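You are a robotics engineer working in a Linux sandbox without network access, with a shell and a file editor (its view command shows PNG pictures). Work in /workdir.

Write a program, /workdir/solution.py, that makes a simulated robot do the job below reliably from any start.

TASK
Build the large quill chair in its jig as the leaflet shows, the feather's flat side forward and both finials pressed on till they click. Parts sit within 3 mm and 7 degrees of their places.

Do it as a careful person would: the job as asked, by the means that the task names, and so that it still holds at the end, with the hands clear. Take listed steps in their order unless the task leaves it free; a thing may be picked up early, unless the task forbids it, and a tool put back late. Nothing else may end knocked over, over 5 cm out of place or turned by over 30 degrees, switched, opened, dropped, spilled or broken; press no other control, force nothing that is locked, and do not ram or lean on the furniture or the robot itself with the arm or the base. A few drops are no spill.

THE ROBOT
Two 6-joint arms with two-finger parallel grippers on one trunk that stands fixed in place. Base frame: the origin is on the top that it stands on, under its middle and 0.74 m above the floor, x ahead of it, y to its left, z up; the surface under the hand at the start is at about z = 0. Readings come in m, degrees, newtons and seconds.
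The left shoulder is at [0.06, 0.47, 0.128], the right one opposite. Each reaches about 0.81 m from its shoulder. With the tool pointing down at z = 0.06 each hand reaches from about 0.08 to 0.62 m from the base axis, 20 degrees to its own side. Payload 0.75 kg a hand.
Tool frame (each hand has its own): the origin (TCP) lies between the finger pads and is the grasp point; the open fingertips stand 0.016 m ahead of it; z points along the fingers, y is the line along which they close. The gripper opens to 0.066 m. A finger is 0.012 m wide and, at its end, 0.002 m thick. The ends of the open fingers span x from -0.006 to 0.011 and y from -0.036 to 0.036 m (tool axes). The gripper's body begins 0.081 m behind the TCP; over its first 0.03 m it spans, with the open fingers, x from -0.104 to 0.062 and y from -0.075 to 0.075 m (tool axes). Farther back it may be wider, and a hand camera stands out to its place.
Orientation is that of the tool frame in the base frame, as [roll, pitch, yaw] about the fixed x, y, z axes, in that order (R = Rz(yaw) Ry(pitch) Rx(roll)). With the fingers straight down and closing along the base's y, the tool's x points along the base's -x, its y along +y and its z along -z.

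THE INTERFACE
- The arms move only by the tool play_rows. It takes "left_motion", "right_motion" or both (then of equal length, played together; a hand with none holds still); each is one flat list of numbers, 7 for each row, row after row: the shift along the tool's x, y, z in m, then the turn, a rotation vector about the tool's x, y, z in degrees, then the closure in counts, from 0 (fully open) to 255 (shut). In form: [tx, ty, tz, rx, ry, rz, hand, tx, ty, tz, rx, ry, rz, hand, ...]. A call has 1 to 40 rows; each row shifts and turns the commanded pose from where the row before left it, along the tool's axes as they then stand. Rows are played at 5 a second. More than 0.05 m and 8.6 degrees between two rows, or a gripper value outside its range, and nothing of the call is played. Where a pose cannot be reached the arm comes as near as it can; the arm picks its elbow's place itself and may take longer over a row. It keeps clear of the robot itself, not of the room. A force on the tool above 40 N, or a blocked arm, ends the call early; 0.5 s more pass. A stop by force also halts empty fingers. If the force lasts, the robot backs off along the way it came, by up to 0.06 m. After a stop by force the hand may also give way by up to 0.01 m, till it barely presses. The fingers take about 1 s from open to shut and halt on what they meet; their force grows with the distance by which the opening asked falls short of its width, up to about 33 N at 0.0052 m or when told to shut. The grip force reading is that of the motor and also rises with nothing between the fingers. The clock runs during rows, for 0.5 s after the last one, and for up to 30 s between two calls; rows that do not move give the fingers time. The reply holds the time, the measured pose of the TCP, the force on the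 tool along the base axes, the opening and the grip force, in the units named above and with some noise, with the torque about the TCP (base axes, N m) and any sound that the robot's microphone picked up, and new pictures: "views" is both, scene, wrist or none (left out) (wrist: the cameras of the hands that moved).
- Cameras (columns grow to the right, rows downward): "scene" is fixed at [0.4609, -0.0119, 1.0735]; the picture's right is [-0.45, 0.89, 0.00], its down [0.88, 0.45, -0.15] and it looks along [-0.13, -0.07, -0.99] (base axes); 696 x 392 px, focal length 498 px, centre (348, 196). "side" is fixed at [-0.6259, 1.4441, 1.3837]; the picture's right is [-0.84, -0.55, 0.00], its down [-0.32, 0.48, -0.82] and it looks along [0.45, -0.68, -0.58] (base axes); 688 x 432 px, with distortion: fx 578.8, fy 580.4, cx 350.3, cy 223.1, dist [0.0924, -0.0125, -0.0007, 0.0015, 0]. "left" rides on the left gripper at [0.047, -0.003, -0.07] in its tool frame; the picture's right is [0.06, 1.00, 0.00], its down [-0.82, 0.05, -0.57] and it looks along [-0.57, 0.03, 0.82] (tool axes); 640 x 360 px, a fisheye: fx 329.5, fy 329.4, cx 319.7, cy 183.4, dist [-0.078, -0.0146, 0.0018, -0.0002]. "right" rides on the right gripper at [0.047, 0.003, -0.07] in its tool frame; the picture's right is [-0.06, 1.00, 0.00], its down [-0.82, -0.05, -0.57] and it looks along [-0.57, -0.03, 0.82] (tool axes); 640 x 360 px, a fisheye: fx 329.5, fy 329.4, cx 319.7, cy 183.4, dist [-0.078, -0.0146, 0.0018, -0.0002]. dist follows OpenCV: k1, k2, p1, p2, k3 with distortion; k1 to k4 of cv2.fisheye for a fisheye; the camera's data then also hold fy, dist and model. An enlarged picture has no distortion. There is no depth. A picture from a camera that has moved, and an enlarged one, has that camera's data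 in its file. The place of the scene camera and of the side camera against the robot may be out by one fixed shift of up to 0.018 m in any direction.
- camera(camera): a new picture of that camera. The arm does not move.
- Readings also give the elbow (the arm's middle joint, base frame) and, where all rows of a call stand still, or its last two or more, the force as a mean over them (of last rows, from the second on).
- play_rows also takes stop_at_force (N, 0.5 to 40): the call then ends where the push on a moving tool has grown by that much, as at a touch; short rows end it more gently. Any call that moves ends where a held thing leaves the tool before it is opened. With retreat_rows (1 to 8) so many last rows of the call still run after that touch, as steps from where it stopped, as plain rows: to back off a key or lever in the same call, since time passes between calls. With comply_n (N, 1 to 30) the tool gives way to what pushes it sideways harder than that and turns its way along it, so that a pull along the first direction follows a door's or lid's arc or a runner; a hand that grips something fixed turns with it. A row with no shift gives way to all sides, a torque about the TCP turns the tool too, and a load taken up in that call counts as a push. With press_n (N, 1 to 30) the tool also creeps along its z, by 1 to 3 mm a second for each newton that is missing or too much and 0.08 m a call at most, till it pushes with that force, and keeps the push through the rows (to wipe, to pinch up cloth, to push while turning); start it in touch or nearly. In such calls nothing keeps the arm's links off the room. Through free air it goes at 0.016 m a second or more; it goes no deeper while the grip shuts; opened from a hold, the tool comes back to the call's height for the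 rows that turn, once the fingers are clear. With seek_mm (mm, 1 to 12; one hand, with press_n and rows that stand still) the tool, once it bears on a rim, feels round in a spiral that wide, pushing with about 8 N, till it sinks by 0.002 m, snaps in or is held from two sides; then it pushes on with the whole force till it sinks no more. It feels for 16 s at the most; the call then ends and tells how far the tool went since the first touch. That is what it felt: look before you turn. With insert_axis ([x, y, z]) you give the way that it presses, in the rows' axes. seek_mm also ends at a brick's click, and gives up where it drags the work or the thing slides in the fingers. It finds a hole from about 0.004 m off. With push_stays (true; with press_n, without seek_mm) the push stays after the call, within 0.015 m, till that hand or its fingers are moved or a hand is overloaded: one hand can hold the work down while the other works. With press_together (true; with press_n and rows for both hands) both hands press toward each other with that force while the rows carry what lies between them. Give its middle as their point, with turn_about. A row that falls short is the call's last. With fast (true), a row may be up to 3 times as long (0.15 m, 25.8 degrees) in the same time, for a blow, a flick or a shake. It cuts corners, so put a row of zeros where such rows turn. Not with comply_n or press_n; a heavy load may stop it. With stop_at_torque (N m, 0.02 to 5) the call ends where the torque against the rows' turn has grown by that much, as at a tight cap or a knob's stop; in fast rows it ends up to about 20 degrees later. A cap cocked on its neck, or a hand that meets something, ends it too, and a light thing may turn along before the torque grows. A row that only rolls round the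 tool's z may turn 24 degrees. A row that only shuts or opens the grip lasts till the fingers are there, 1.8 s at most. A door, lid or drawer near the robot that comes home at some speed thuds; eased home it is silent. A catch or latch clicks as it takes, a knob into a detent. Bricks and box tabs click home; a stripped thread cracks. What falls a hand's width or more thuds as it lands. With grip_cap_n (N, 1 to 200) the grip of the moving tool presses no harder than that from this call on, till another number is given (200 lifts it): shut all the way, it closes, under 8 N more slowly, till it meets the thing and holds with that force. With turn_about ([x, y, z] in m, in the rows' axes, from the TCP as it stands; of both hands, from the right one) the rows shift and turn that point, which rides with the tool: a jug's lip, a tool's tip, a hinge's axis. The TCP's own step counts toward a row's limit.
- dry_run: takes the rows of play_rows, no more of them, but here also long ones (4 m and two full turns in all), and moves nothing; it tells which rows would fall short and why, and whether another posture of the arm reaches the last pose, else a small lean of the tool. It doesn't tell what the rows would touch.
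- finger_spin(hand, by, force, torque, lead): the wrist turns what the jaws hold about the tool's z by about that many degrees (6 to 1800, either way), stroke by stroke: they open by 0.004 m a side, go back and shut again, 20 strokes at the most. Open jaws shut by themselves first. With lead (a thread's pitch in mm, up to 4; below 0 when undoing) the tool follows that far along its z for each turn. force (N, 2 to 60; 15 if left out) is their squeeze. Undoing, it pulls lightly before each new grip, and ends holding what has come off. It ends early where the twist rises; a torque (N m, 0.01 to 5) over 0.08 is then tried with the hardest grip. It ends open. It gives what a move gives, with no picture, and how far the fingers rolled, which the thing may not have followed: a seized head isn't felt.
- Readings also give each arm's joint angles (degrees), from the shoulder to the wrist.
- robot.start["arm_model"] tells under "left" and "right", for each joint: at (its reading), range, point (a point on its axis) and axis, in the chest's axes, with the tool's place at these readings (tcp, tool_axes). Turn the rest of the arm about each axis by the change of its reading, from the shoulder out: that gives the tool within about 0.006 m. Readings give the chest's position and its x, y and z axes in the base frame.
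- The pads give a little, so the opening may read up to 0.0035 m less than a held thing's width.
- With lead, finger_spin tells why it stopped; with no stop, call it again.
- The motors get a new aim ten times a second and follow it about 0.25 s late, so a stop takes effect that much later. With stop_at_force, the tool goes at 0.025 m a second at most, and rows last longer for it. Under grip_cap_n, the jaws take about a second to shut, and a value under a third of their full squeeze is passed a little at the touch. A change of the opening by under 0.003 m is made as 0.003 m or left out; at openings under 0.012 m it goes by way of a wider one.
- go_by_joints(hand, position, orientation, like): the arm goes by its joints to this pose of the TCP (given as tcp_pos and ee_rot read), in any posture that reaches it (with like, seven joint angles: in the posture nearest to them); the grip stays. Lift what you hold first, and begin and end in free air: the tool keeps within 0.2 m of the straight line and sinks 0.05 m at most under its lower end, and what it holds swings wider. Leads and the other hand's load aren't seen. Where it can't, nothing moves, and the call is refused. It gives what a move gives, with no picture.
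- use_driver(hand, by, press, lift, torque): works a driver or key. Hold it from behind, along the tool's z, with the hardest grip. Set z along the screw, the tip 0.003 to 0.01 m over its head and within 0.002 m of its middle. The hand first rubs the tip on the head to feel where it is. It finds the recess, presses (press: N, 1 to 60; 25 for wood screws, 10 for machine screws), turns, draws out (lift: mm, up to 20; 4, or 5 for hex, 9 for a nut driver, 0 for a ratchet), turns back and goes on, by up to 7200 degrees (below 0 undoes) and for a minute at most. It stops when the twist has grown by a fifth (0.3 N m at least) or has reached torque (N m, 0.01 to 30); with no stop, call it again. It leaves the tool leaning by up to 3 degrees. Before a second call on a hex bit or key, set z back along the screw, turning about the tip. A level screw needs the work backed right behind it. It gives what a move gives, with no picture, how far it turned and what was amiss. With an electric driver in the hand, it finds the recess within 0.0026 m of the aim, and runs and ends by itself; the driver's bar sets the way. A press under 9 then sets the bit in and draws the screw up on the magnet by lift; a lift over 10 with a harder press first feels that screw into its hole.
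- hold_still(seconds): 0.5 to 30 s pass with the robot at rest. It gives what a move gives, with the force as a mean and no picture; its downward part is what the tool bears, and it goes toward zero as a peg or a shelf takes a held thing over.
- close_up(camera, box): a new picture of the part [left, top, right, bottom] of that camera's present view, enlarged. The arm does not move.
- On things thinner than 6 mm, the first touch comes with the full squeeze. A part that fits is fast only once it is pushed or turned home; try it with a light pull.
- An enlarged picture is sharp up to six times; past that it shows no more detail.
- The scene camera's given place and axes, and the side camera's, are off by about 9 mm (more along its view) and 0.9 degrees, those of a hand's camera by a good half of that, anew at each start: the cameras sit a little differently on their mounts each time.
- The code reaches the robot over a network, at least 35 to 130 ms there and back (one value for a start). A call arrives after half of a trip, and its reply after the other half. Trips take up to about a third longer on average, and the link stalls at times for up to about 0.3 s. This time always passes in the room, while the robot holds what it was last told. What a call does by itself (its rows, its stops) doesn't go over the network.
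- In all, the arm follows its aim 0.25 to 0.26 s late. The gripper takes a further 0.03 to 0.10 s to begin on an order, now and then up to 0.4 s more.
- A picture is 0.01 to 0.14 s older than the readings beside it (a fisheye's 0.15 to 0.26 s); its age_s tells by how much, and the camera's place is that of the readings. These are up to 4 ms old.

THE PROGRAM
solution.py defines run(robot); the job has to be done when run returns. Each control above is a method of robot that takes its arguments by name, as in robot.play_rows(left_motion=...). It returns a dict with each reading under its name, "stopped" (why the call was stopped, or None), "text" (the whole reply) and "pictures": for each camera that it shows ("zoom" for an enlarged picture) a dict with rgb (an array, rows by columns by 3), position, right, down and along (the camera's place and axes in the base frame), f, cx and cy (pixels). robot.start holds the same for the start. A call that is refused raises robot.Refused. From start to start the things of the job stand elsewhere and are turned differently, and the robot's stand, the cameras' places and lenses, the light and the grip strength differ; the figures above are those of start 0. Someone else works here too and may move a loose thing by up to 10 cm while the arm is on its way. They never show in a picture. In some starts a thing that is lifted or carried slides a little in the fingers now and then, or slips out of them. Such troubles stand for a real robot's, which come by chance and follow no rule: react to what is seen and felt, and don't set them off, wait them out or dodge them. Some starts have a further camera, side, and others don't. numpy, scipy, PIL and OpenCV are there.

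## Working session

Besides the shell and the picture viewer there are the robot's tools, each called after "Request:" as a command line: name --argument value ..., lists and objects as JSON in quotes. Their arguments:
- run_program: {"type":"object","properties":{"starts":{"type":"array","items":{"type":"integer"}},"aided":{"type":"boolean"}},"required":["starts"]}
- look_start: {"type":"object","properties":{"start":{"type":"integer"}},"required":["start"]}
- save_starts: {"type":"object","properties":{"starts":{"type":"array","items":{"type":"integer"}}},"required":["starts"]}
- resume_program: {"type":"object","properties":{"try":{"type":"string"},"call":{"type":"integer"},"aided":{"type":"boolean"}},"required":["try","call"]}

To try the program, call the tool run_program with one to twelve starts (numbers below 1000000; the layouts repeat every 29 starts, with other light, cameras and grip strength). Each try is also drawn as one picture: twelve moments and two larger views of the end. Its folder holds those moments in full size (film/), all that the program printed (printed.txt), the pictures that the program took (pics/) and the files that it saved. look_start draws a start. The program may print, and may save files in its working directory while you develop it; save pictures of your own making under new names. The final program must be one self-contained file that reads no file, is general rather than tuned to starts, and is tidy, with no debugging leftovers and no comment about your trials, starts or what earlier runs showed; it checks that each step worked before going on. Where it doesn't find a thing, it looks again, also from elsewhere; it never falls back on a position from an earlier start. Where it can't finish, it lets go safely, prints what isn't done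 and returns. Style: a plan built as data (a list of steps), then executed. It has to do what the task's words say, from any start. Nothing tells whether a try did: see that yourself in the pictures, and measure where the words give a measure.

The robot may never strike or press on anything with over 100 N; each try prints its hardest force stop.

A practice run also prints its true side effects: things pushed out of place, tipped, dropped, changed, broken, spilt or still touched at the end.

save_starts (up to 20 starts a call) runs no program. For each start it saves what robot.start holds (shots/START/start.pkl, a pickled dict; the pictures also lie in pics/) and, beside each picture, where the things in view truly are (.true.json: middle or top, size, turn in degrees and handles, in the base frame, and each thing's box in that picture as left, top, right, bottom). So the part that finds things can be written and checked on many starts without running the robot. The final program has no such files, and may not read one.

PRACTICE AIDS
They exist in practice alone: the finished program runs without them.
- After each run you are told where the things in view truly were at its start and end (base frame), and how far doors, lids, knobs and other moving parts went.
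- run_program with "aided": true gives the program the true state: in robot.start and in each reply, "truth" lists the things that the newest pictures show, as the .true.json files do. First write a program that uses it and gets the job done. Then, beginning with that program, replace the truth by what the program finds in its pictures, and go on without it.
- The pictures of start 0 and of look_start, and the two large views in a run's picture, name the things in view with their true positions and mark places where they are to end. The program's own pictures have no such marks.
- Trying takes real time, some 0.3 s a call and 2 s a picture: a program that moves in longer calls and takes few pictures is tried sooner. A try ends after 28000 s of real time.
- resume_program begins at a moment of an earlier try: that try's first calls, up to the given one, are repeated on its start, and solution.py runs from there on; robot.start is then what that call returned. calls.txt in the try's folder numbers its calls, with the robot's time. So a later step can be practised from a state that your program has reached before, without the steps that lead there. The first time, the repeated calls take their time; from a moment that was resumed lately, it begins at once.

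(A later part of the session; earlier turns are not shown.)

```bash
cd /workdir; ls runs/062_start784093 runs/062_start784093/film; cat runs/062_start784093/printed.txt; wc -l runs/062_start784093/calls.txt; sed -n 440,640p runs/062_start784093/calls.txt | cut -c1-150 | head -220
```

```text
runs/062_start784093:
calls.txt
film
film.png
pics
printed.txt
solution.py

runs/062_start784093/film:
00_0s.png
01_57s.png
02_154s.png
03_228s.png
04_364s.png
05_576s.png
06_888s.png
07_1163s.png
08_1439s.png
09_1684s.png
10_2079s.png
11_2490s.png
pad: the pad is not where it was
first finial: the finial is not seen in its place
first finial: the finial is not to be found
first finial: the finial is not to be found
first finial: the finial is not to be found
first finial: the finial is not to be found
first finial: the finial is not to be found
first finial: the finial is not to be found
first finial: the finial is not to be found
Stopped: the first finial could not be fitted.
Not done: first finial, second finial.
1153 runs/062_start784093/calls.txt
440 933.0 s play_rows
441 936.1 s play_rows
442 942.7 s play_rows
443 947.1 s play_rows
444 947.2 s close_up
445 947.4 s close_up
446 954.3 s play_rows
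447 954.4 s close_up
448 954.6 s close_up
449 961.6 s play_rows
450 964.1 s play_rows
451 964.3 s close_up
452 964.4 s close_up
453 967.4 s play_rows
454 970.3 s play_rows
455 973.1 s play_rows
456 976.0 s play_rows
457 977.6 s play_rows
458 978.7 s play_rows
459 978.8 s close_up
460 979.0 s close_up
461 982.0 s play_rows
462 991.2 s play_rows
463 991.4 s close_up
464 994.9 s play_rows
465 997.7 s play_rows
466 999.2 s play_rows
467 1000.1 s play_rows
468 1003.1 s play_rows
469 1006.0 s play_rows
470 1007.7 s play_rows
471 1007.8 s close_up
472 1008.0 s close_up
473 1012.8 s play_rows
474 1018.5 s play_rows
475 1018.7 s close_up
476 1018.9 s close_up
477 1021.9 s play_rows
478 1025.0 s play_rows
479 1027.8 s play_rows
480 1029.3 s play_rows
481 1030.3 s play_rows
482 1030.5 s close_up
483 1030.6 s close_up
484 1033.4 s play_rows
485 1039.3 s play_rows
486 1042.2 s play_rows
487 1042.3 s close_up
488 1042.5 s close_up
489 1046.6 s play_rows
490 1051.1 s play_rows
491 1051.2 s close_up
492 1051.4 s close_up
493 1058.2 s play_rows
494 1058.3 s close_up
495 1058.5 s close_up
496 1061.3 s play_rows
497 1062.2 s play_rows
498 1065.2 s play_rows
499 1065.3 s close_up
500 1065.5 s close_up
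501 1073.0 s play_rows
502 1074.7 s play_rows
503 1074.8 s close_up
504 1075.0 s close_up
505 1075.1 s close_up
506 1080.5 s play_rows
507 1084.8 s play_rows
508 1086.7 s play_rows
509 1086.9 s close_up
510 1087.0 s close_up
511 1087.2 s close_up
512 1093.0 s play_rows
513 1097.3 s play_rows
514 1097.5 s close_up
515 1097.6 s close_up
516 1103.3 s play_rows
517 1107.2 s play_rows
518 1107.4 s close_up
519 1107.6 s close_up
520 1111.9 s play_rows
521 1115.5 s play_rows
522 1115.6 s close_up
523 1115.8 s close_up
524 1118.8 s play_rows
525 1121.6 s play_rows
526 1124.5 s play_rows
527 1126.1 s play_rows
528 1127.2 s play_rows
529 1127.3 s close_up
530 1127.5 s close_up
531 1130.3 s play_rows
532 1133.2 s play_rows
533 1141.1 s play_rows
534 1141.3 s close_up
535 1144.5 s play_rows
536 1149.5 s play_rows
537 1156.4 s play_rows
538 1159.2 s play_rows
539 1159.4 s close_up
540 1159.5 s close_up
541 1163.1 s play_rows
542 1167.6 s play_rows
543 1167.7 s close_up
544 1167.9 s close_up
545 1171.3 s play_rows
546 1171.5 s close_up
547 1171.6 s close_up
548 1175.8 s play_rows
549 1178.7 s play_rows
550 1183.1 s play_rows
551 1183.3 s close_up
552 1183.4 s close_up
553 1187.7 s play_rows
554 1187.8 s close_up
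555 1188.0 s close_up
556 1192.2 s play_rows
557 1196.7 s play_rows
558 1196.8 s close_up
559 1197.0 s close_up
560 1204.2 s play_rows
561 1204.4 s close_up
562 1204.5 s close_up
563 1207.6 s play_rows
564 1208.5 s play_rows
565 1211.5 s play_rows
566 1215.4 s play_rows
567 1219.1 s play_rows
568 1219.2 s close_up
569 1219.4 s close_up
570 1225.4 s play_rows
571 1232.1 s play_rows
572 1234.1 s play_rows
573 1234.3 s close_up
574 1234.4 s close_up
575 1238.5 s play_rows
576 1238.7 s close_up
577 1238.8 s close_up
578 1244.3 s play_rows
579 1245.9 s play_rows
580 1251.4 s play_rows
581 1251.5 s close_up
582 1254.5 s play_rows
583 1257.4 s play_rows
584 1259.0 s play_rows
585 1260.5 s play_rows
586 1261.9 s play_rows
587 1263.4 s play_rows
588 1266.5 s play_rows
589 1271.7 s play_rows
590 1276.1 s play_rows
591 1276.2 s close_up
592 1276.4 s close_up
593 1280.3 s play_rows
594 1280.5 s close_up
595 1280.6 s close_up
596 1285.4 s play_rows
597 1285.5 s close_up
598 1285.7 s close_up
599 1289.0 s play_rows
600 1289.2 s close_up
601 1289.3 s close_up
602 1289.6 s close_up
603 1294.8 s play_rows
604 1299.2 s play_rows
605 1300.8 s play_rows
606 1301.0 s close_up
607 1301.2 s close_up
608 1301.3 s close_up
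609 1306.9 s play_rows
610 1311.2 s play_rows
611 1311.4 s close_up
612 1311.5 s close_up
613 1316.1 s play_rows
614 1316.2 s close_up
615 1319.5 s play_rows
616 1319.6 s close_up
617 1322.4 s play_rows
618 1322.6 s close_up
619 1325.6 s play_rows
620 1325.7 s close_up
621 1330.2 s play_rows
622 1330.3 s close_up
623 1334.5 s play_rows
624 1334.6 s close_up
625 1339.7 s play_rows
626 1339.8 s close_up
627 1343.9 s play_rows
628 1348.1 s play_rows
629 1348.2 s close_up
630 1351.5 s play_rows
631 1351.7 s close_up
632 1354.5 s play_rows
633 1354.6 s close_up
634 1357.6 s play_rows
635 1357.7 s close_up
636 1362.2 s play_rows
637 1362.3 s close_up
638 1366.3 s play_rows
639 1366.5 s close_up
640 1371.5 s play_rows
```

View /workdir/runs/062_start784093/film.png

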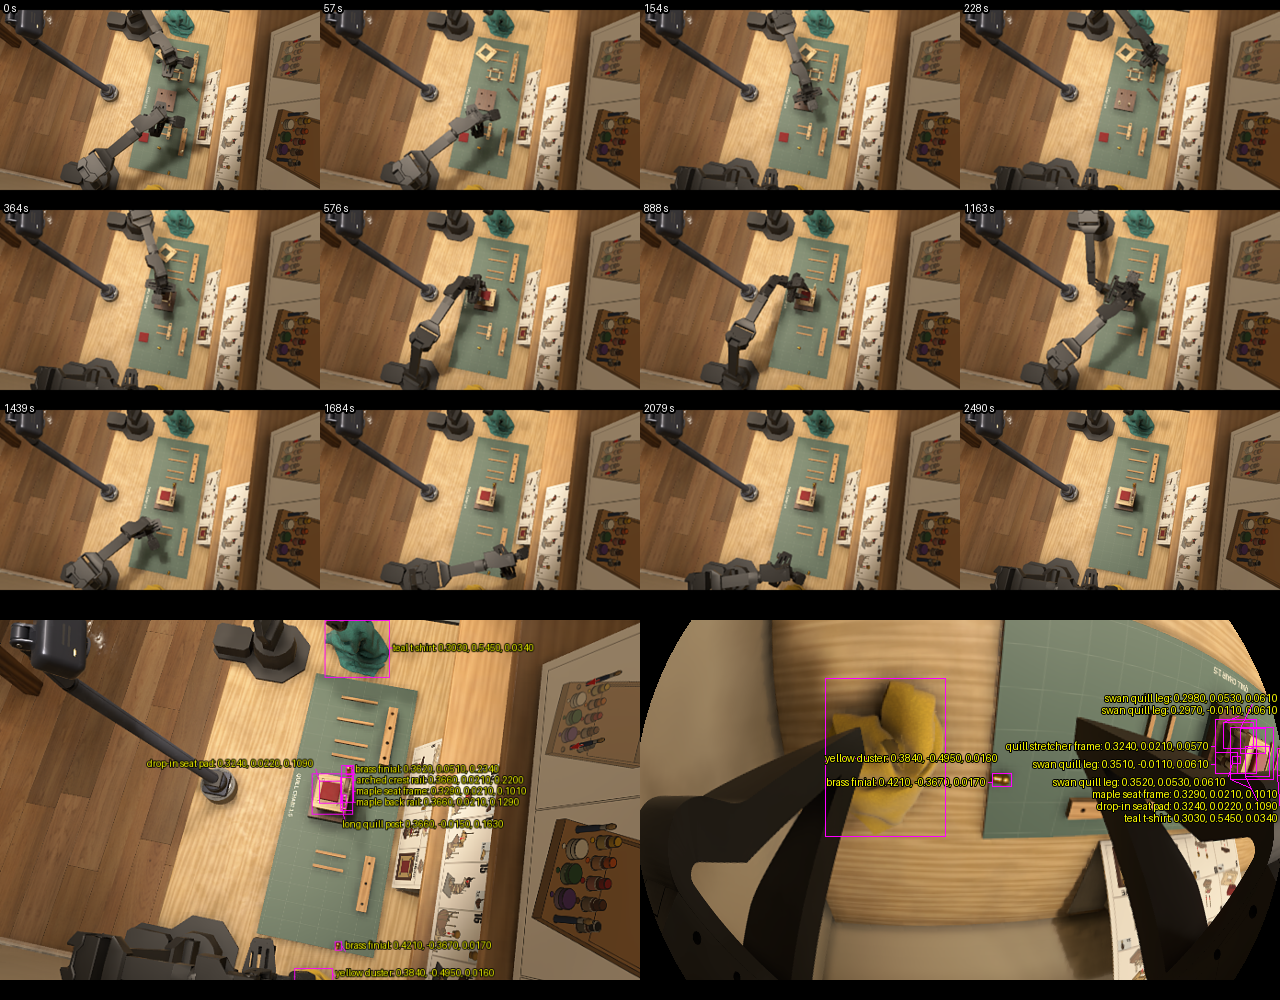

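```bash
cd /workdir/dev; cat sheet.py; python sheet.py 062_start784093 536 614 2>&1 | tail -3; ls ../runs/062_start784093/pics | wc -l
```

```text
import sys,glob,cv2,numpy as np,json
run=sys.argv[1]; lo,hi=int(sys.argv[2]),int(sys.argv[3]); size=int(sys.argv[4]) if len(sys.argv)>4 else 320; cols=1600//size
calls=[l.split() for l in open(f'../runs/{run}/calls.txt')]
cu=[(int(c[0]),c[1]) for c in calls if c[3]=='close_up']
pics=sorted(glob.glob(f'../runs/{run}/pics/*_zoom.png'))
assert len(cu)==len(pics),(len(cu),len(pics))
ims=[]
for (n,t),p in zip(cu,pics):
    if lo<=n<=hi:
        im=cv2.resize(cv2.imread(p),(size,size),interpolation=cv2.INTER_AREA); cv2.putText(im,f'{n} t{t}',(3,15),0,.5,(0,255,255),1); ims.append(im)
while len(ims)%cols: ims.append(np.zeros_like(ims[0]))
cv2.imwrite('../pics/m.png',np.vstack([np.hstack(ims[i:i+cols]) for i in range(0,len(ims),cols)]))
1056
```

```bash
cd /workdir/dev; cat p6_job.py
```

```text
# ---------------------------------------------------------------- handling parts

PAD = np.array([2.8, 0, 8])
ATTEMPTS = 8
AJAR, EDGE = 6, np.array([-14.5, 0, -18])  # The opening of fingers that only push, and their point that does.
Grasp = collections.namedtuple("Grasp", "arm hold width approach opening twin short cost")
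Grasp.__doc__ = """An arm; its tool's pose in the part's frame and the width between the fingers, once shut and on the
way in; the twin of the goal that the part goes to; how far short of it the fingers let go; how awkward it all is."""
CROWN = (0, 0, 19.5)  # Where a finial's ball meets the groove between the shut fingers.
Bearing = collections.namedtuple("Bearing", "arm tool way cost")
Bearing.__doc__ = """How a hand bears down on something: the arm, its tool's pose, the way out and how awkward it is."""
# Ways in where room is tight: the hand comes askew (closing squares the part) or less wide open (mm to spare).
KNACKS = [(np.eye(3), 13), (np.eye(3), 7)] + [
    (rot(axis, side * angle * DEG), spare) for axis, angle, spare in ((Y, 8, 10), (X, 8, 10), (Z, 20, 14), (Z, 45, 22))
    for side in (1, -1)]


def settled(place):
    """A pose made upright if it leans by less than pictures can tell."""
    return flat(*place[:3, 3], yaw_of(place)) if lean_of(place) < 1.8 * DEG else place


def clear_bearings(bearings, arm, top, bottom, margin):
    """The other arm's bearings that keep a margin from this arm's hand as it goes down from top to bottom."""
    for bearing in [bearing for bearing in bearings if bearing.arm is not arm]:
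        pairs = [(bearing.tool, bottom), (bearing.tool, lifted(top, 24))]
        pairs += [(tool, backed(bottom, 35)) for tool in bearing.way]
        if all(hands_apart((a, AJAR), (b, 35)) > margin for a, b in pairs):
            yield bearing


def grip_doubt(hold, shift, turn):
    """The covariance of a part's pose from deviations along and about the gripping pads' axes."""
    j = carry(hold @ pose(PAD))
    return j @ spread(shift, turn) @ j.T


class Builder(Bench):
    """Finds, takes, fits and checks the parts."""

    def __init__(self, robot):
        super().__init__(robot)
        self.done, self.losses = {"jig": self.jig}, 0

    # ------------------------------------------------------------ finding

    def leaf_through(self, part, album):
        """The places at which the pictures seem to show a part, the likeliest first."""
        ground, found = self.ground(part), []
        for arm, picture, place in album:
            view = View(picture, place)
            block_fingers(view, arm.eye, 66)
            found.append(self.spot(arm, [view], part, ground))
            if found[-1][0] > 0.88:
                break
        return [place for score, place in sorted(found, key=lambda f: -f[0]) if score > 0.42]

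    def inspect(self, arm, views, part):
        """Make sure of a loose part's pose from close by; False if it is not about there."""
        if part.name in RODS and lean_of(part.pose) < 20 * DEG:
            return self.measure(arm, views, part, [part.pose], spread((0.5, 0.5, 3), 1.5), 9) > 0.5
        ground = self.ground(part)
        ground = ground[np.linalg.norm((ground - part.centre())[:, :2], axis=1) < 22]
        unmoved = self.measure(arm, views, part, [part.pose], self.lying_doubt(part), 9) ** 2, part.pose
        score, place = max(self.spot(arm, views, part, ground), unmoved, key=lambda f: f[0])
        if score > 0.5:
            self.refine(arm, views, part, place, self.lying_doubt(part))
        return score > 0.5

    def view_closely(self, part, turn=0):
        """Bring a camera near a part's believed place and look at it."""
        at = part.centre()
        lean = 35 if at[2] > 45 else 0
        for arm in sorted(self.arms, key=lambda a: norm(apply(a.stand, a.shoulder) - at)):
            if not arm.held and self.gaze(arm, at, 125 + 1.2 * part.radius, turn * arm.side, lean):
                return arm, self.look(arm, [(at, part.radius + 12)], [part])
        raise Trouble(f"no camera gets near the {part.name}")

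    def find(self, part):
        """Find a loose part: at its believed place, in the last picture, or by looking round again."""
        def places():
            if part.pose is not None:
                yield part.pose
            part.pose = None
            yield from self.leaf_through(part, self.album[-1:])[:1]
            for shift in (0, 1):
                self.album = []
                for arm in self.arms:
                    self.scan(arm, shift)
                yield from self.leaf_through(part, self.album)[:3]

        for place in places():
            part.pose, part.cov = place, self.lying_doubt(part)
            arm, views = self.view_closely(part)
            if self.inspect(arm, views, part):
                return
            self.album.append((arm, views[0].picture, views[0].pose))
            part.pose = None
        raise Trouble(f"the {part.name} is not to be found")

    # ------------------------------------------------------------ choosing a grasp

    def seating(self, step, height):
        """The part's level pose when its underside is at that height of what it goes on."""
        things = {"mat": self.mat, **self.done}
        at = np.array([apply(settled(things[name].pose), (x, y, height)) for name, x, y in step.onto])
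        own, middle = np.array(step.own, float), at.mean(0)
        yaw = wrap(yaw_of(things[step.onto[0][0]].pose), np.pi)
        if len(own) > 1:
            yaw = np.angle(np.sum((at - middle)[:, :2] @ (1, 1j) * (own @ (1, -1j))))
        return flat(*middle, yaw)

    def choose(self, part, mouth, home, knack=KNACKS[0], bearings=None):
        """The best way to take a part and bring it by way of the mouth (None: nowhere) to its home, or None.
        If bearings are given, it has to leave room for one of the other arm's, and had better not be level."""
        def approach(place, hold):
            grip = pose(apply(place @ hold, PAD))
            return grip @ pose(r=knack[0]) @ inv(grip) @ place @ hold

        def easiest(arm, place, hold, aim=np.matmul):
            postures = [arm.solve(inv(arm.stand) @ aim(twin, hold)) for twin in part.twins(place)]
            costs = [strain(q) + 30 * (twin @ hold)[2, 1] ** 2 if arm.allows(q) else np.inf
                     for q, twin in zip(postures, part.twins(place))]
            return [(costs[k], k) for k in np.argsort(costs)[:7] if costs[k] < 14]

        @functools.lru_cache(None)
        def taking(k, twin):
            arm, hold, width = holds[k]
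            tool = approach(part.twins(part.pose)[twin], hold)
            if not arm.reaches(tool, backed(tool, 35), lifted(tool, 30)):
                return np.inf
            room = self.clearance(arm, tool, width, ignore=[part])
            for back in (0, 10, 22, 35):
                if room > 0:
                    room = min(room, self.clearance(arm, backed(tool, back), min(66, width + knack[1])) - back / 15)
            return 2 * np.exp(-room / 2) if room > 0 else np.inf

        @functools.lru_cache(None)
        def fitting(k, twin):
            if mouth is None:
                return 0, 0
            arm, hold, width = holds[k]
            top, bottom = (part.twins(place)[twin] @ hold for place in (mouth, home))
            depth = norm(top[:3, 3] - bottom[:3, 3])
            for short in np.arange(0, max(0.6 * depth, 3) if depth > 30 or part.name == "pad" else 1, 2 + depth // 25):
                tool = lifted(bottom, short)
                if not arm.reaches(tool, backed(tool, 35), lifted(top, 24)):
                    continue
                way = (tool, lifted(tool, (depth - short) / 2), lifted(top, 10), backed(tool, 15), backed(tool, 35))
                room = min(self.clearance(arm, t, min(66, width + 8), ignore=[part]) for t in way)
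                if room > 0.5 and (not bearings or any(clear_bearings(bearings, arm, top, bottom, 30))):
                    level = max(0, 120 - lean_of(top) / DEG) / 3 if bearings else 0
                    return 3 * np.exp(-room / 3) + short / 15 + level, short
            return np.inf, 0

        holds, options = [], []
        for arm, (point, angle, width, leans, drawback, *roll) in itertools.product(self.arms, part.handles):
            for lean in leans:
                hold = pointing(point, angle * DEG, lean * DEG) @ flat(0, 0, 0, sum(roll) * DEG)
                picks = easiest(arm, part.pose, hold @ pose(-PAD), approach)
                places = easiest(arm, mouth, hold @ pose(-PAD)) if picks and mouth is not None else [(0, 0)]
                for deep in (8,) if part.name in RODS and lean_of(part.pose) < 1 else (8, 6, 4.5, 3.5):
                    shifted = hold @ pose(-PAD - (0, 0, 8 - deep))
                    foot = apply(inv(shifted @ arm.eye), (0, 0, 0))
                    blind = max(0, np.arctan2(abs(foot[1]), foot[2]) / DEG - 24) / 3 if part.turns == 24 else 0
                    holds.append((arm, shifted, width))
                    base = drawback + 0.25 * (8 - deep) + blind + (lean / 45) ** 2 + RANDOM.uniform(0, 3 * part.mishaps)
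                    options += [(base + a + 1.5 * b, len(holds) - 1, i, j) for a, i in picks for b, j in places
                                if i == j or not part.mounted]
        best = (np.inf,)
        for base, k, i, j in sorted(options):
            if base > best[0]:
                break
            if taking(k, i) < np.inf:
                best = min(best, (base + taking(k, i) + fitting(k, j)[0], k, i, j))
        if best[0] == np.inf:
            return None
        cost, k, i, j = best
        arm, hold, width = holds[k]
        hold = part.twins(np.eye(4))[i] @ hold
        return Grasp(arm, hold, width, inv(part.pose) @ approach(part.pose, hold), min(66, width + knack[1]),
                     (j - i) % part.turns, fitting(k, j)[1], cost)

    def route(self, step, part):
        """A grasp that takes the part home, or one and a place to lay it from where that is much easier."""
        mouth, home, bearings = self.seating(step, step.gates[0]), self.seating(step, step.home), self.steadyings(step)
        lying, places = part.pose, list(itertools.islice(self.free_places(part), 30))

        @functools.lru_cache(None)
        def handy(k):
            part.pose = places[k]
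            onward = self.choose(part, mouth, home, bearings=bearings)
            part.pose = lying
            return onward and onward.cost < 8

        for knack in KNACKS:
            direct = self.choose(part, mouth, home, knack, bearings)
            if direct and (direct.cost < 11 or part.name in RODS):
                return direct, None
            if not direct and not self.choose(part, None, None, knack):
                continue
            for k, place in enumerate(places):
                grasp = handy(k) and self.choose(part, lifted(place, 5), place, knack)
                if grasp and (not direct or grasp.cost < direct.cost + 2):
                    return grasp, part.twins(place)[grasp.twin]
            if direct:
                return direct, None
        raise Trouble(f"there is no way to take the {part.name}")

    def free_places(self, part):
        """Poses in which a part could lie on the mat, clear of all else; those near the jig's front first."""
        spots = grid(np.arange(-135, 61, 32.5), np.arange(-360, 361, 30), [MAT])
        fixtures = Shape()
        fixtures.boxes = self.mat.shape.boxes[1:]
        others = [(fixtures, np.eye(4))] + [(p.shape, inv(p.pose)) for p in self.standing() if p is not part]
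        turns = np.arange(0, 360 / (part.turns if part.turns < 24 else 1), 45) * DEG
        while len(spots):
            spot = spots[np.argmin(np.hypot(spots[:, 0] + 100, np.abs(spots[:, 1]) - 170))]
            places = [flat(*spot, turn) @ part.rest for turn in turns]
            places = [p for p in places if min(s.gap(apply(back @ p, part.hull)).min() for s, back in others) > 12]
            yield from places
            spots = spots[np.linalg.norm(spots - spot, axis=1) > (70 if places else 1)]

    # ------------------------------------------------------------ taking and laying down

    def grab(self, part, grasp):
        """Close the fingers on a part and measure how it sits in them."""
        arm, hold = grasp.arm, grasp.hold
        self.make_way(arm)
        arm.grip(grasp.opening)
        self.travel(arm, arm.reach(backed(part.pose @ grasp.approach, 35)))
        views = self.look(arm, [(part.centre(), part.radius)], [part])
        believed = part.pose
        if self.refine(arm, views, part, part.pose, part.cov + spread((0.5, 0.5, 0.1), 1)) < 0.45:
            part.pose = believed
            raise Trouble(f"the {part.name} is not where it was")
        if part.turns == 24:
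            m = believed[:3, :3].T @ part.pose[:3, :3]
            part.pose = part.pose @ flat(0, 0, 0, np.arctan2(m[0, 1] - m[1, 0], m[0, 0] + m[1, 1]))
        tool = part.pose @ grasp.approach
        arm.creep(backed(tool, 16) if part.name in RODS else lifted(tool, 16), 5)
        arm.settle(lifted(tool, 0.5), PAD, 1.4, 1.6)
        arm.grip(0)
        arm.play([arm.order] * 2)
        if not -5 < arm.width - grasp.width < 2.5:
            raise Trouble(f"the fingers close to {arm.width:.0f} mm on the {part.name}")
        views = self.look(arm, [(part.centre(), part.radius)], [part], touching=True)
        tool = views[0].pose @ inv(arm.eye)
        off = to_twist(inv(tool @ pose(PAD)) @ part.pose @ hold @ pose(PAD)) * (0, 1, 0, 1, 0, 1)
        squared = tool @ pose(PAD) @ from_twist(-off) @ inv(tool @ pose(PAD)) @ part.pose
        self.measure(arm, views, part, [squared], grip_doubt(hold, (0.4, 1, 0.4), (1, 0.6, 1)), 9)
        part.anchor = part.pose = inv(views[0].pose) @ part.pose
        part.rides, part.mounted, arm.held = True, False, part

    def check_hold(self, arm, views):
        """Measure how the held part sits in the fingers: it may have slid between the pads, rolled or swung round."""
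        part, pad, fits = arm.held, inv(arm.eye) @ pose(PAD), []
        far, near, rolls = np.arange(-12, 12.1), np.arange(-4, 4.1, 2), np.arange(-4, 5) * min(5 * DEG, 2 / part.radius)

        def moves(*ranges):
            return pad @ from_twists(grid(*ranges)) @ inv(pad)

        def searches():
            part.pose, swings = part.anchor, np.arange(-20, 21, 2) * DEG
            yield self.likely(arm, views[0], part, moves(far, [0], far, [0], swings, [0]), 2), (0.7, 1.5, 0.7)
            yield self.likely(arm, views[0], part, moves(near, [0], near, rolls, rolls, rolls), 2), 4
            if max(share for share, _ in fits) < 0.5:
                yield moves([0], [0], [0], [0], 4 * swings, [0]) @ part.anchor, (1, 5, 1)

        for starts, turn in searches():
            share = self.measure(arm, views, part, starts, grip_doubt(inv(arm.eye @ part.anchor), 0.5, turn))
            fits.append((share, part.pose))
            if share > 0.66:
                break
< truncated lines 275-431 >
... down."""
        part, hold = arm.held, inv(arm.eye @ arm.held.pose)
        spots = [apply(place, part.middle) for place in itertools.islice(self.free_places(part), 0, 160, 4)]
        tools = [arm.tool()] + [pointing((0, 0, 0), -45 * DEG * arm.side, lean * DEG) for lean in (0, 25, -25)]
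        for above, tool, spot in itertools.product((1, 6, 12), tools, spots):
            hanging = pose(r=(tool @ inv(hold))[:3, :3])
            points = apply(hanging, part.hull)
            place = pose((*(spot - points.mean(0))[:2], MAT + above - points[:, 2].min())) @ hanging
            low = place @ hold
            if arm.reaches(low, lifted(low, 20)) and self.clearance(arm, low, arm.width + 9) > 0:
                self.travel(arm, arm.reach(lifted(low, 20)))
                arm.creep(low, free=False)
                return self.let_go(arm, place)
        raise Trouble(f"there is no place to set the {part.name} down")

    def release(self, step, arm):
        """Open the fingers where they are."""
        arm.held.mounted = self.off_mouth(step, arm)[0] < 30
        self.let_go(arm, arm.camera() @ arm.held.pose)

    def open_up(self, step, arm):
        """Draw an empty hand back from what it is near."""
        if self.clearance(arm, arm.tool(), arm.width) < 12 or arm.closure == 255:
            arm.grip(min(66, arm.width + 12 * (arm.closure == 255)))
            self.back_off(arm)

    def draw_off(self, step, arm):
        """Lift the held part clear of its place; False if it is gone, threaded on or clicked home."""
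        arm.play([arm.order] * 4)
        beside, above = self.off_mouth(step, arm)
        if arm.width < 3 or beside < 8 and above < -2 and (arm.snapped or not step.clicks):
            return False
        if beside < 20 and above < 10:
            arm.glide(lifted(arm.tool(), 16 - above), pace=4, free=False)
        return True

    def recover(self, step):
        """Leave both hands empty and clear."""
        for arm in [arm for arm in self.arms if not arm.bears]:
            for remedy in (self.put_back, self.set_down, self.release, self.open_up):
                try:
                    due = bool(arm.held) != (remedy == self.open_up)
                    if due and (remedy in (self.release, self.open_up) or self.draw_off(step, arm)):
                        remedy(step, arm)
                except Trouble as trouble:
                    print(f"{step.name}: {trouble}")
        self.stop_bearing()
        for arm in [arm for arm in self.arms if arm.adrift and not arm.held]:
            self.make_way(self.other(arm))
            arm.jump(self.rest_pose(arm))

    # ------------------------------------------------------------ checking and building

    def is_home(self, step, part):
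        """Whether the part is believed to be in its place. Only a misfit near the limit is worth touching once
        a finial makes the chair top-heavy, or after several tries."""
        lenient = part.tries > ATTEMPTS / 2 or any(p.clicked for p in self.parts)
        shift, lean, turn = (2.8, 6, 6) if lenient else (2.3, 4, 3.5)
        off = inv(self.seating(step, step.home)) @ part.pose
        turned = abs(wrap(yaw_of(off), 2 * np.pi / part.turns)) if part.turns < 24 else 0
        unclicked = step.clicks and not part.clicked and off[2, 3] > 0.7
        return norm(off[:3, 3]) < shift and lean_of(off) < lean * DEG and turned < turn * DEG and not unclicked

    def shows(self, step, part, near=None):
        """Look for a mounted part about its home: with the arm that is near it, or else from elsewhere.
        The feather's turn shows only from the side."""
        self.loosen(0.3, (0.2, 0.2, 0.5))
        swivels = part.name == "feather"
        moves = from_twists(grid([0], [0], np.arange(-6, step.gates[0] - step.home + 3, 0.7), [0], [0],
                                 np.arange(-24, 25, 4) * DEG if swivels else [0]))
        for turn in (0, 15, -15) if swivels else (None, 40, -10) if near else (0, 40, -30):
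            part.pose = self.seating(step, step.home)
            if turn is None:
                arm, views = near, self.look(near, [(part.centre(), part.radius)], [part])
            else:
                arm, views = self.view_closely(part, turn)
            part.pose = home = self.seating(step, step.home)
            starts = self.likely(arm, views[0], part, home @ moves @ inv(home), 1.5)
            share = self.measure(arm, views, part, starts, spread((0.3, 0.3, 2), (1.5, 1.5, 8 if swivels else 1.5)))
            if share > 0.45 and part.cov[5, 5] < (2 * DEG) ** 2:
                return True
        return False

    def right_back(self):
        """Once tipped, the chair's top-heavy back stays leaning. Bring it upright between the fingers."""
        for part in [part for part in self.done.values() if part is not self.jig]:
            part.pose = part.fitted
        crest = self.done["crest"]
        grasp = self.choose(crest, None, None, (np.eye(3), 66))
        if grasp:
            arm, tool = grasp.arm, crest.pose @ grasp.hold
            self.make_way(arm)
            arm.grip(66)
            self.travel(arm, arm.reach(lifted(tool, 40)))
            self.look(arm)
            arm.creep(lifted(tool, 16), 5)
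            arm.settle(tool, PAD, 2, 2.5)
            for opening in (40, 28, grasp.width + 4, 40):
                arm.grip(opening)
            self.back_off(arm)

    def sits(self, step, part, near=None):
        """Whether a mounted part is seen to be home. One that does not show there counts as loose again."""
        seen = self.shows(step, part, near)
        if not seen and "crest" in self.done:
            self.right_back()
            seen = self.shows(step, part)
        if not seen:
            part.mounted, part.pose = False, None
        return seen and self.is_home(step, part)

    def review(self, plan):
        """Look the chair over from both sides; the steps whose parts have left their places are no longer done.
        A part is taken to be in place as long as a later one that rests on it, or shuts it in, is."""
        steps, evidence = [step for step in plan if step.name in self.done], collections.Counter()
        low, middle, high = apply(self.jig.pose, [(0, 0, 65), (20, 0, 125), (42, 0, 175)])
        for arm in self.arms if steps else ():
            self.loosen(0.6, 0.6)
            if self.gaze(arm, middle, 270, -15 * arm.side, 30):
                self.look(arm, [(low, 65), (high, 65)])
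                for name, part in self.done.items():
                    evidence[name] += part.matched - 0.3 * part.seen
        kept, lost = [], []
        for step in reversed(steps):
            part = self.done[step.name]
            shut_in = any(later.onto == step.onto or step.name in [name for name, _, _ in later.onto] for later in kept)
            plain = part.name != "feather" and evidence[step.name] > -8 and self.is_home(step, part)
            if shut_in or plain or self.sits(step, part):
                kept.append(step)
            else:
                lost.append(step)
                del self.done[step.name]
        self.losses += len(lost)
        if self.losses > 2:
            raise Trouble("the chair has come apart")
        return lost

    def perform(self, step, part):
        """Fetch and fit a part, or finish with one that is on the chair; True if it is then seen to be home."""
        if part.mounted and self.sits(step, part):
            return True
        near, threaded = None, part.mounted and part.pose[2, 3] < self.seating(step, step.home + 4)[2, 3]
        if threaded and step.clicks and not part.clicked:
            self.push_home(step, part)
        else:
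            grasp = self.regrip(step, part) if part.mounted else self.fetch(step, part)
            near, fitting = grasp.arm, Fitting(self, step, grasp.arm, grasp.twin, grasp.short)
            if step.steadied:
                self.steady(step, near, fitting.tool(step.gates[0]), fitting.tool(step.home))
            fitting.run()
        self.stop_bearing()
        home = self.sits(step, part, near)
        if not part.mounted:
            raise Trouble(f"the {part.name} is not seen in its place")
        return home

    def build(self, plan):
        """Do the first step that is not done, till none is left and the whole chair looks right."""
        while self.undone(plan) or self.review(plan):
            step = self.undone(plan)[0]
            alike = [s for s in plan if s.kind == step.kind]
            part = [p for p in self.parts if p.name == step.kind][alike.index(step)]
            part.tries += 1
            if part.tries > ATTEMPTS:
                raise Trouble(f"the {step.name} could not be fitted")
            try:
                if self.perform(step, part):
                    self.done[step.name], part.fitted = part, part.pose
            except Trouble as trouble:
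                print(f"{step.name}: {trouble}")
                part.mishaps += 1
                self.recover(step)
                self.review(plan)

    def undone(self, plan):
        return [step for step in plan if step.name not in self.done]

    def take_stock(self):
        """Look for the loose parts, and for the jig if no picture has shown it in the middle of the mat."""
        unseen = self.jig.cov
        self.survey()
        if self.jig.cov is unseen:
            self.jig.pose = None
            self.find(self.jig)
            self.jig.pose = min(self.jig.twins(self.jig.pose), key=lambda place: abs(yaw_of(place)))
        for part in self.parts:
            if part.pose is None:
                found = self.leaf_through(part, self.album)
                if found:
                    part.pose, part.cov = found[0], self.lying_doubt(part)


class Fitting:
    """Threads a held part through its gates and brings it home. Heights are those of the step."""

    def __init__(self, builder, step, arm, twin=0, short=0):
        self.builder, self.step, self.arm, self.part = builder, step, arm, arm.held
        self.twin, self.bottom = twin, step.home + short
        self.now, self.tilt, self.aside = self.height(arm.camera()), 0, 0

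    def place(self, height):
        return self.part.twins(self.builder.seating(self.step, height))[self.twin]

    def tool(self, height):
        return self.place(height) @ inv(self.arm.eye @ self.part.pose)

    def foot(self):
        return (self.arm.eye @ self.part.pose)[:3, 3]

    def height(self, camera):
        """The height of the part's highest hole or peg."""
        points = apply(camera @ self.part.pose, [(x, y, 0) for x, y in self.step.own])
        return points[:, 2].max() - self.place(0)[2, 3]

    def look(self, touching=True):
        radius = 18 if self.part.radius < 14 or self.part.name in RODS else 0.8 * self.part.radius
        spot = self.place(min(self.now, self.step.gates[0]))[:3, 3], radius
        views = self.builder.look(self.arm, [spot], touching=touching)
        self.builder.check_hold(self.arm, views)
        if self.step.steadied and not touching:
            target = self.builder.done[self.step.onto[0][0]]
            self.builder.refine(self.arm, views, target, target.pose, spread((2, 2, 0.3), 1))
        self.now, self.tilt = self.height(views[0].pose), lean_of(views[0].pose @ self.part.pose)
        self.aside = norm((views[0].pose @ self.part.pose - self.place(0))[:2, 3])
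        if self.tilt > 22 * DEG:
            raise Trouble(f"the {self.part.name} has turned in the fingers")

    def creep(self, height, free=False):
        self.arm.creep(self.tool(height), free=free)
        self.now = self.height(self.arm.camera())

    def press(self, height, force, keep=1.0, pace=1.5):
        self.arm.press(self.tool(height), self.foot(), force, keep, pace)
        self.now = self.height(self.arm.camera())

    def passes(self, gate):
        """Try to get through a gate: a loose sleeve by its own way down, a close fit under a light push."""
        loose = len(self.step.gates) > 1
        for force in (0, 0, 5) if loose else (3.5, 6) if self.step.clicks else (5, 7):
            if force:
                self.press(min(gate - 1.5, self.now), force)
            else:
                self.creep(min(gate, self.now) - 6)
            if gate - self.bottom > 10 or self.step.clicks:
                self.look()
                if self.aside > 5:
                    return False
                if self.tilt > 4 * DEG:
                    break
            if self.now < gate - 3.2 or not loose and self.now > gate - 0.7:
                break
        return self.now < gate - 3.2

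    def slides_home(self):
        while self.now > self.bottom + 20:
            before = self.now
            self.creep(before - 16)
            if self.now > before - 9:
                self.press(self.now, 6)
                self.look()
                if self.now > before - 6:
                    return False
        if self.bottom > self.step.home or not self.step.forces:
            self.creep(self.bottom + 2)
            return True
        for force in self.step.forces:
            self.press(max(self.bottom, self.now - 2) if self.step.clicks else self.bottom, force, 1.2 / force, 2.5)
            if not self.arm.snapped:
                self.look()
            if self.arm.snapped if self.step.clicks else self.now < self.bottom + 2.2:
                return True
            if self.tilt > 12 * DEG or self.now < self.bottom - 3:
                return False
            if self.step.clicks and self.builder.clearance(self.arm, self.tool(self.bottom), self.arm.width) < -1:
                break
        return bool(self.step.clicks)

    def run(self):
        arm, gates = self.arm, self.step.gates
        arm.snapped, passed = False, sum(self.now < gate - 3.2 for gate in gates)
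        if norm((arm.camera() @ self.part.pose - self.place(self.now))[:2, 3]) > 15:
            self.builder.travel(arm, arm.reach(self.tool(gates[0] + 24)))
            self.creep(gates[0] + 15, free=True)
            passed = 0
        elif not passed:
            self.creep(gates[0] + 9)
        for attempt in range(1, 13):
            for gate in gates[passed:]:
                if not passed:
                    self.look(touching=False)
                aside = 0.8 if self.part.name == "pad" else 1.3
                arm.settle(self.tool(min(self.now, gate + 5) if passed else gate + 5), self.foot(), aside, 2.5)
                self.now = self.height(arm.camera())
                if not self.passes(gate):
                    break
                passed += 1
            if passed == len(gates) and self.slides_home():
                self.part.mounted, self.part.clicked = True, self.part.clicked or arm.snapped
                return self.builder.let_go(arm, self.place(self.step.home))
            passed = 0 if attempt % 3 == 0 else min(passed, len(gates) - 1)
            self.creep(max(self.now + 4, gates[passed] + 9))
        raise Trouble(f"the {self.part.name} does not go in")
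```

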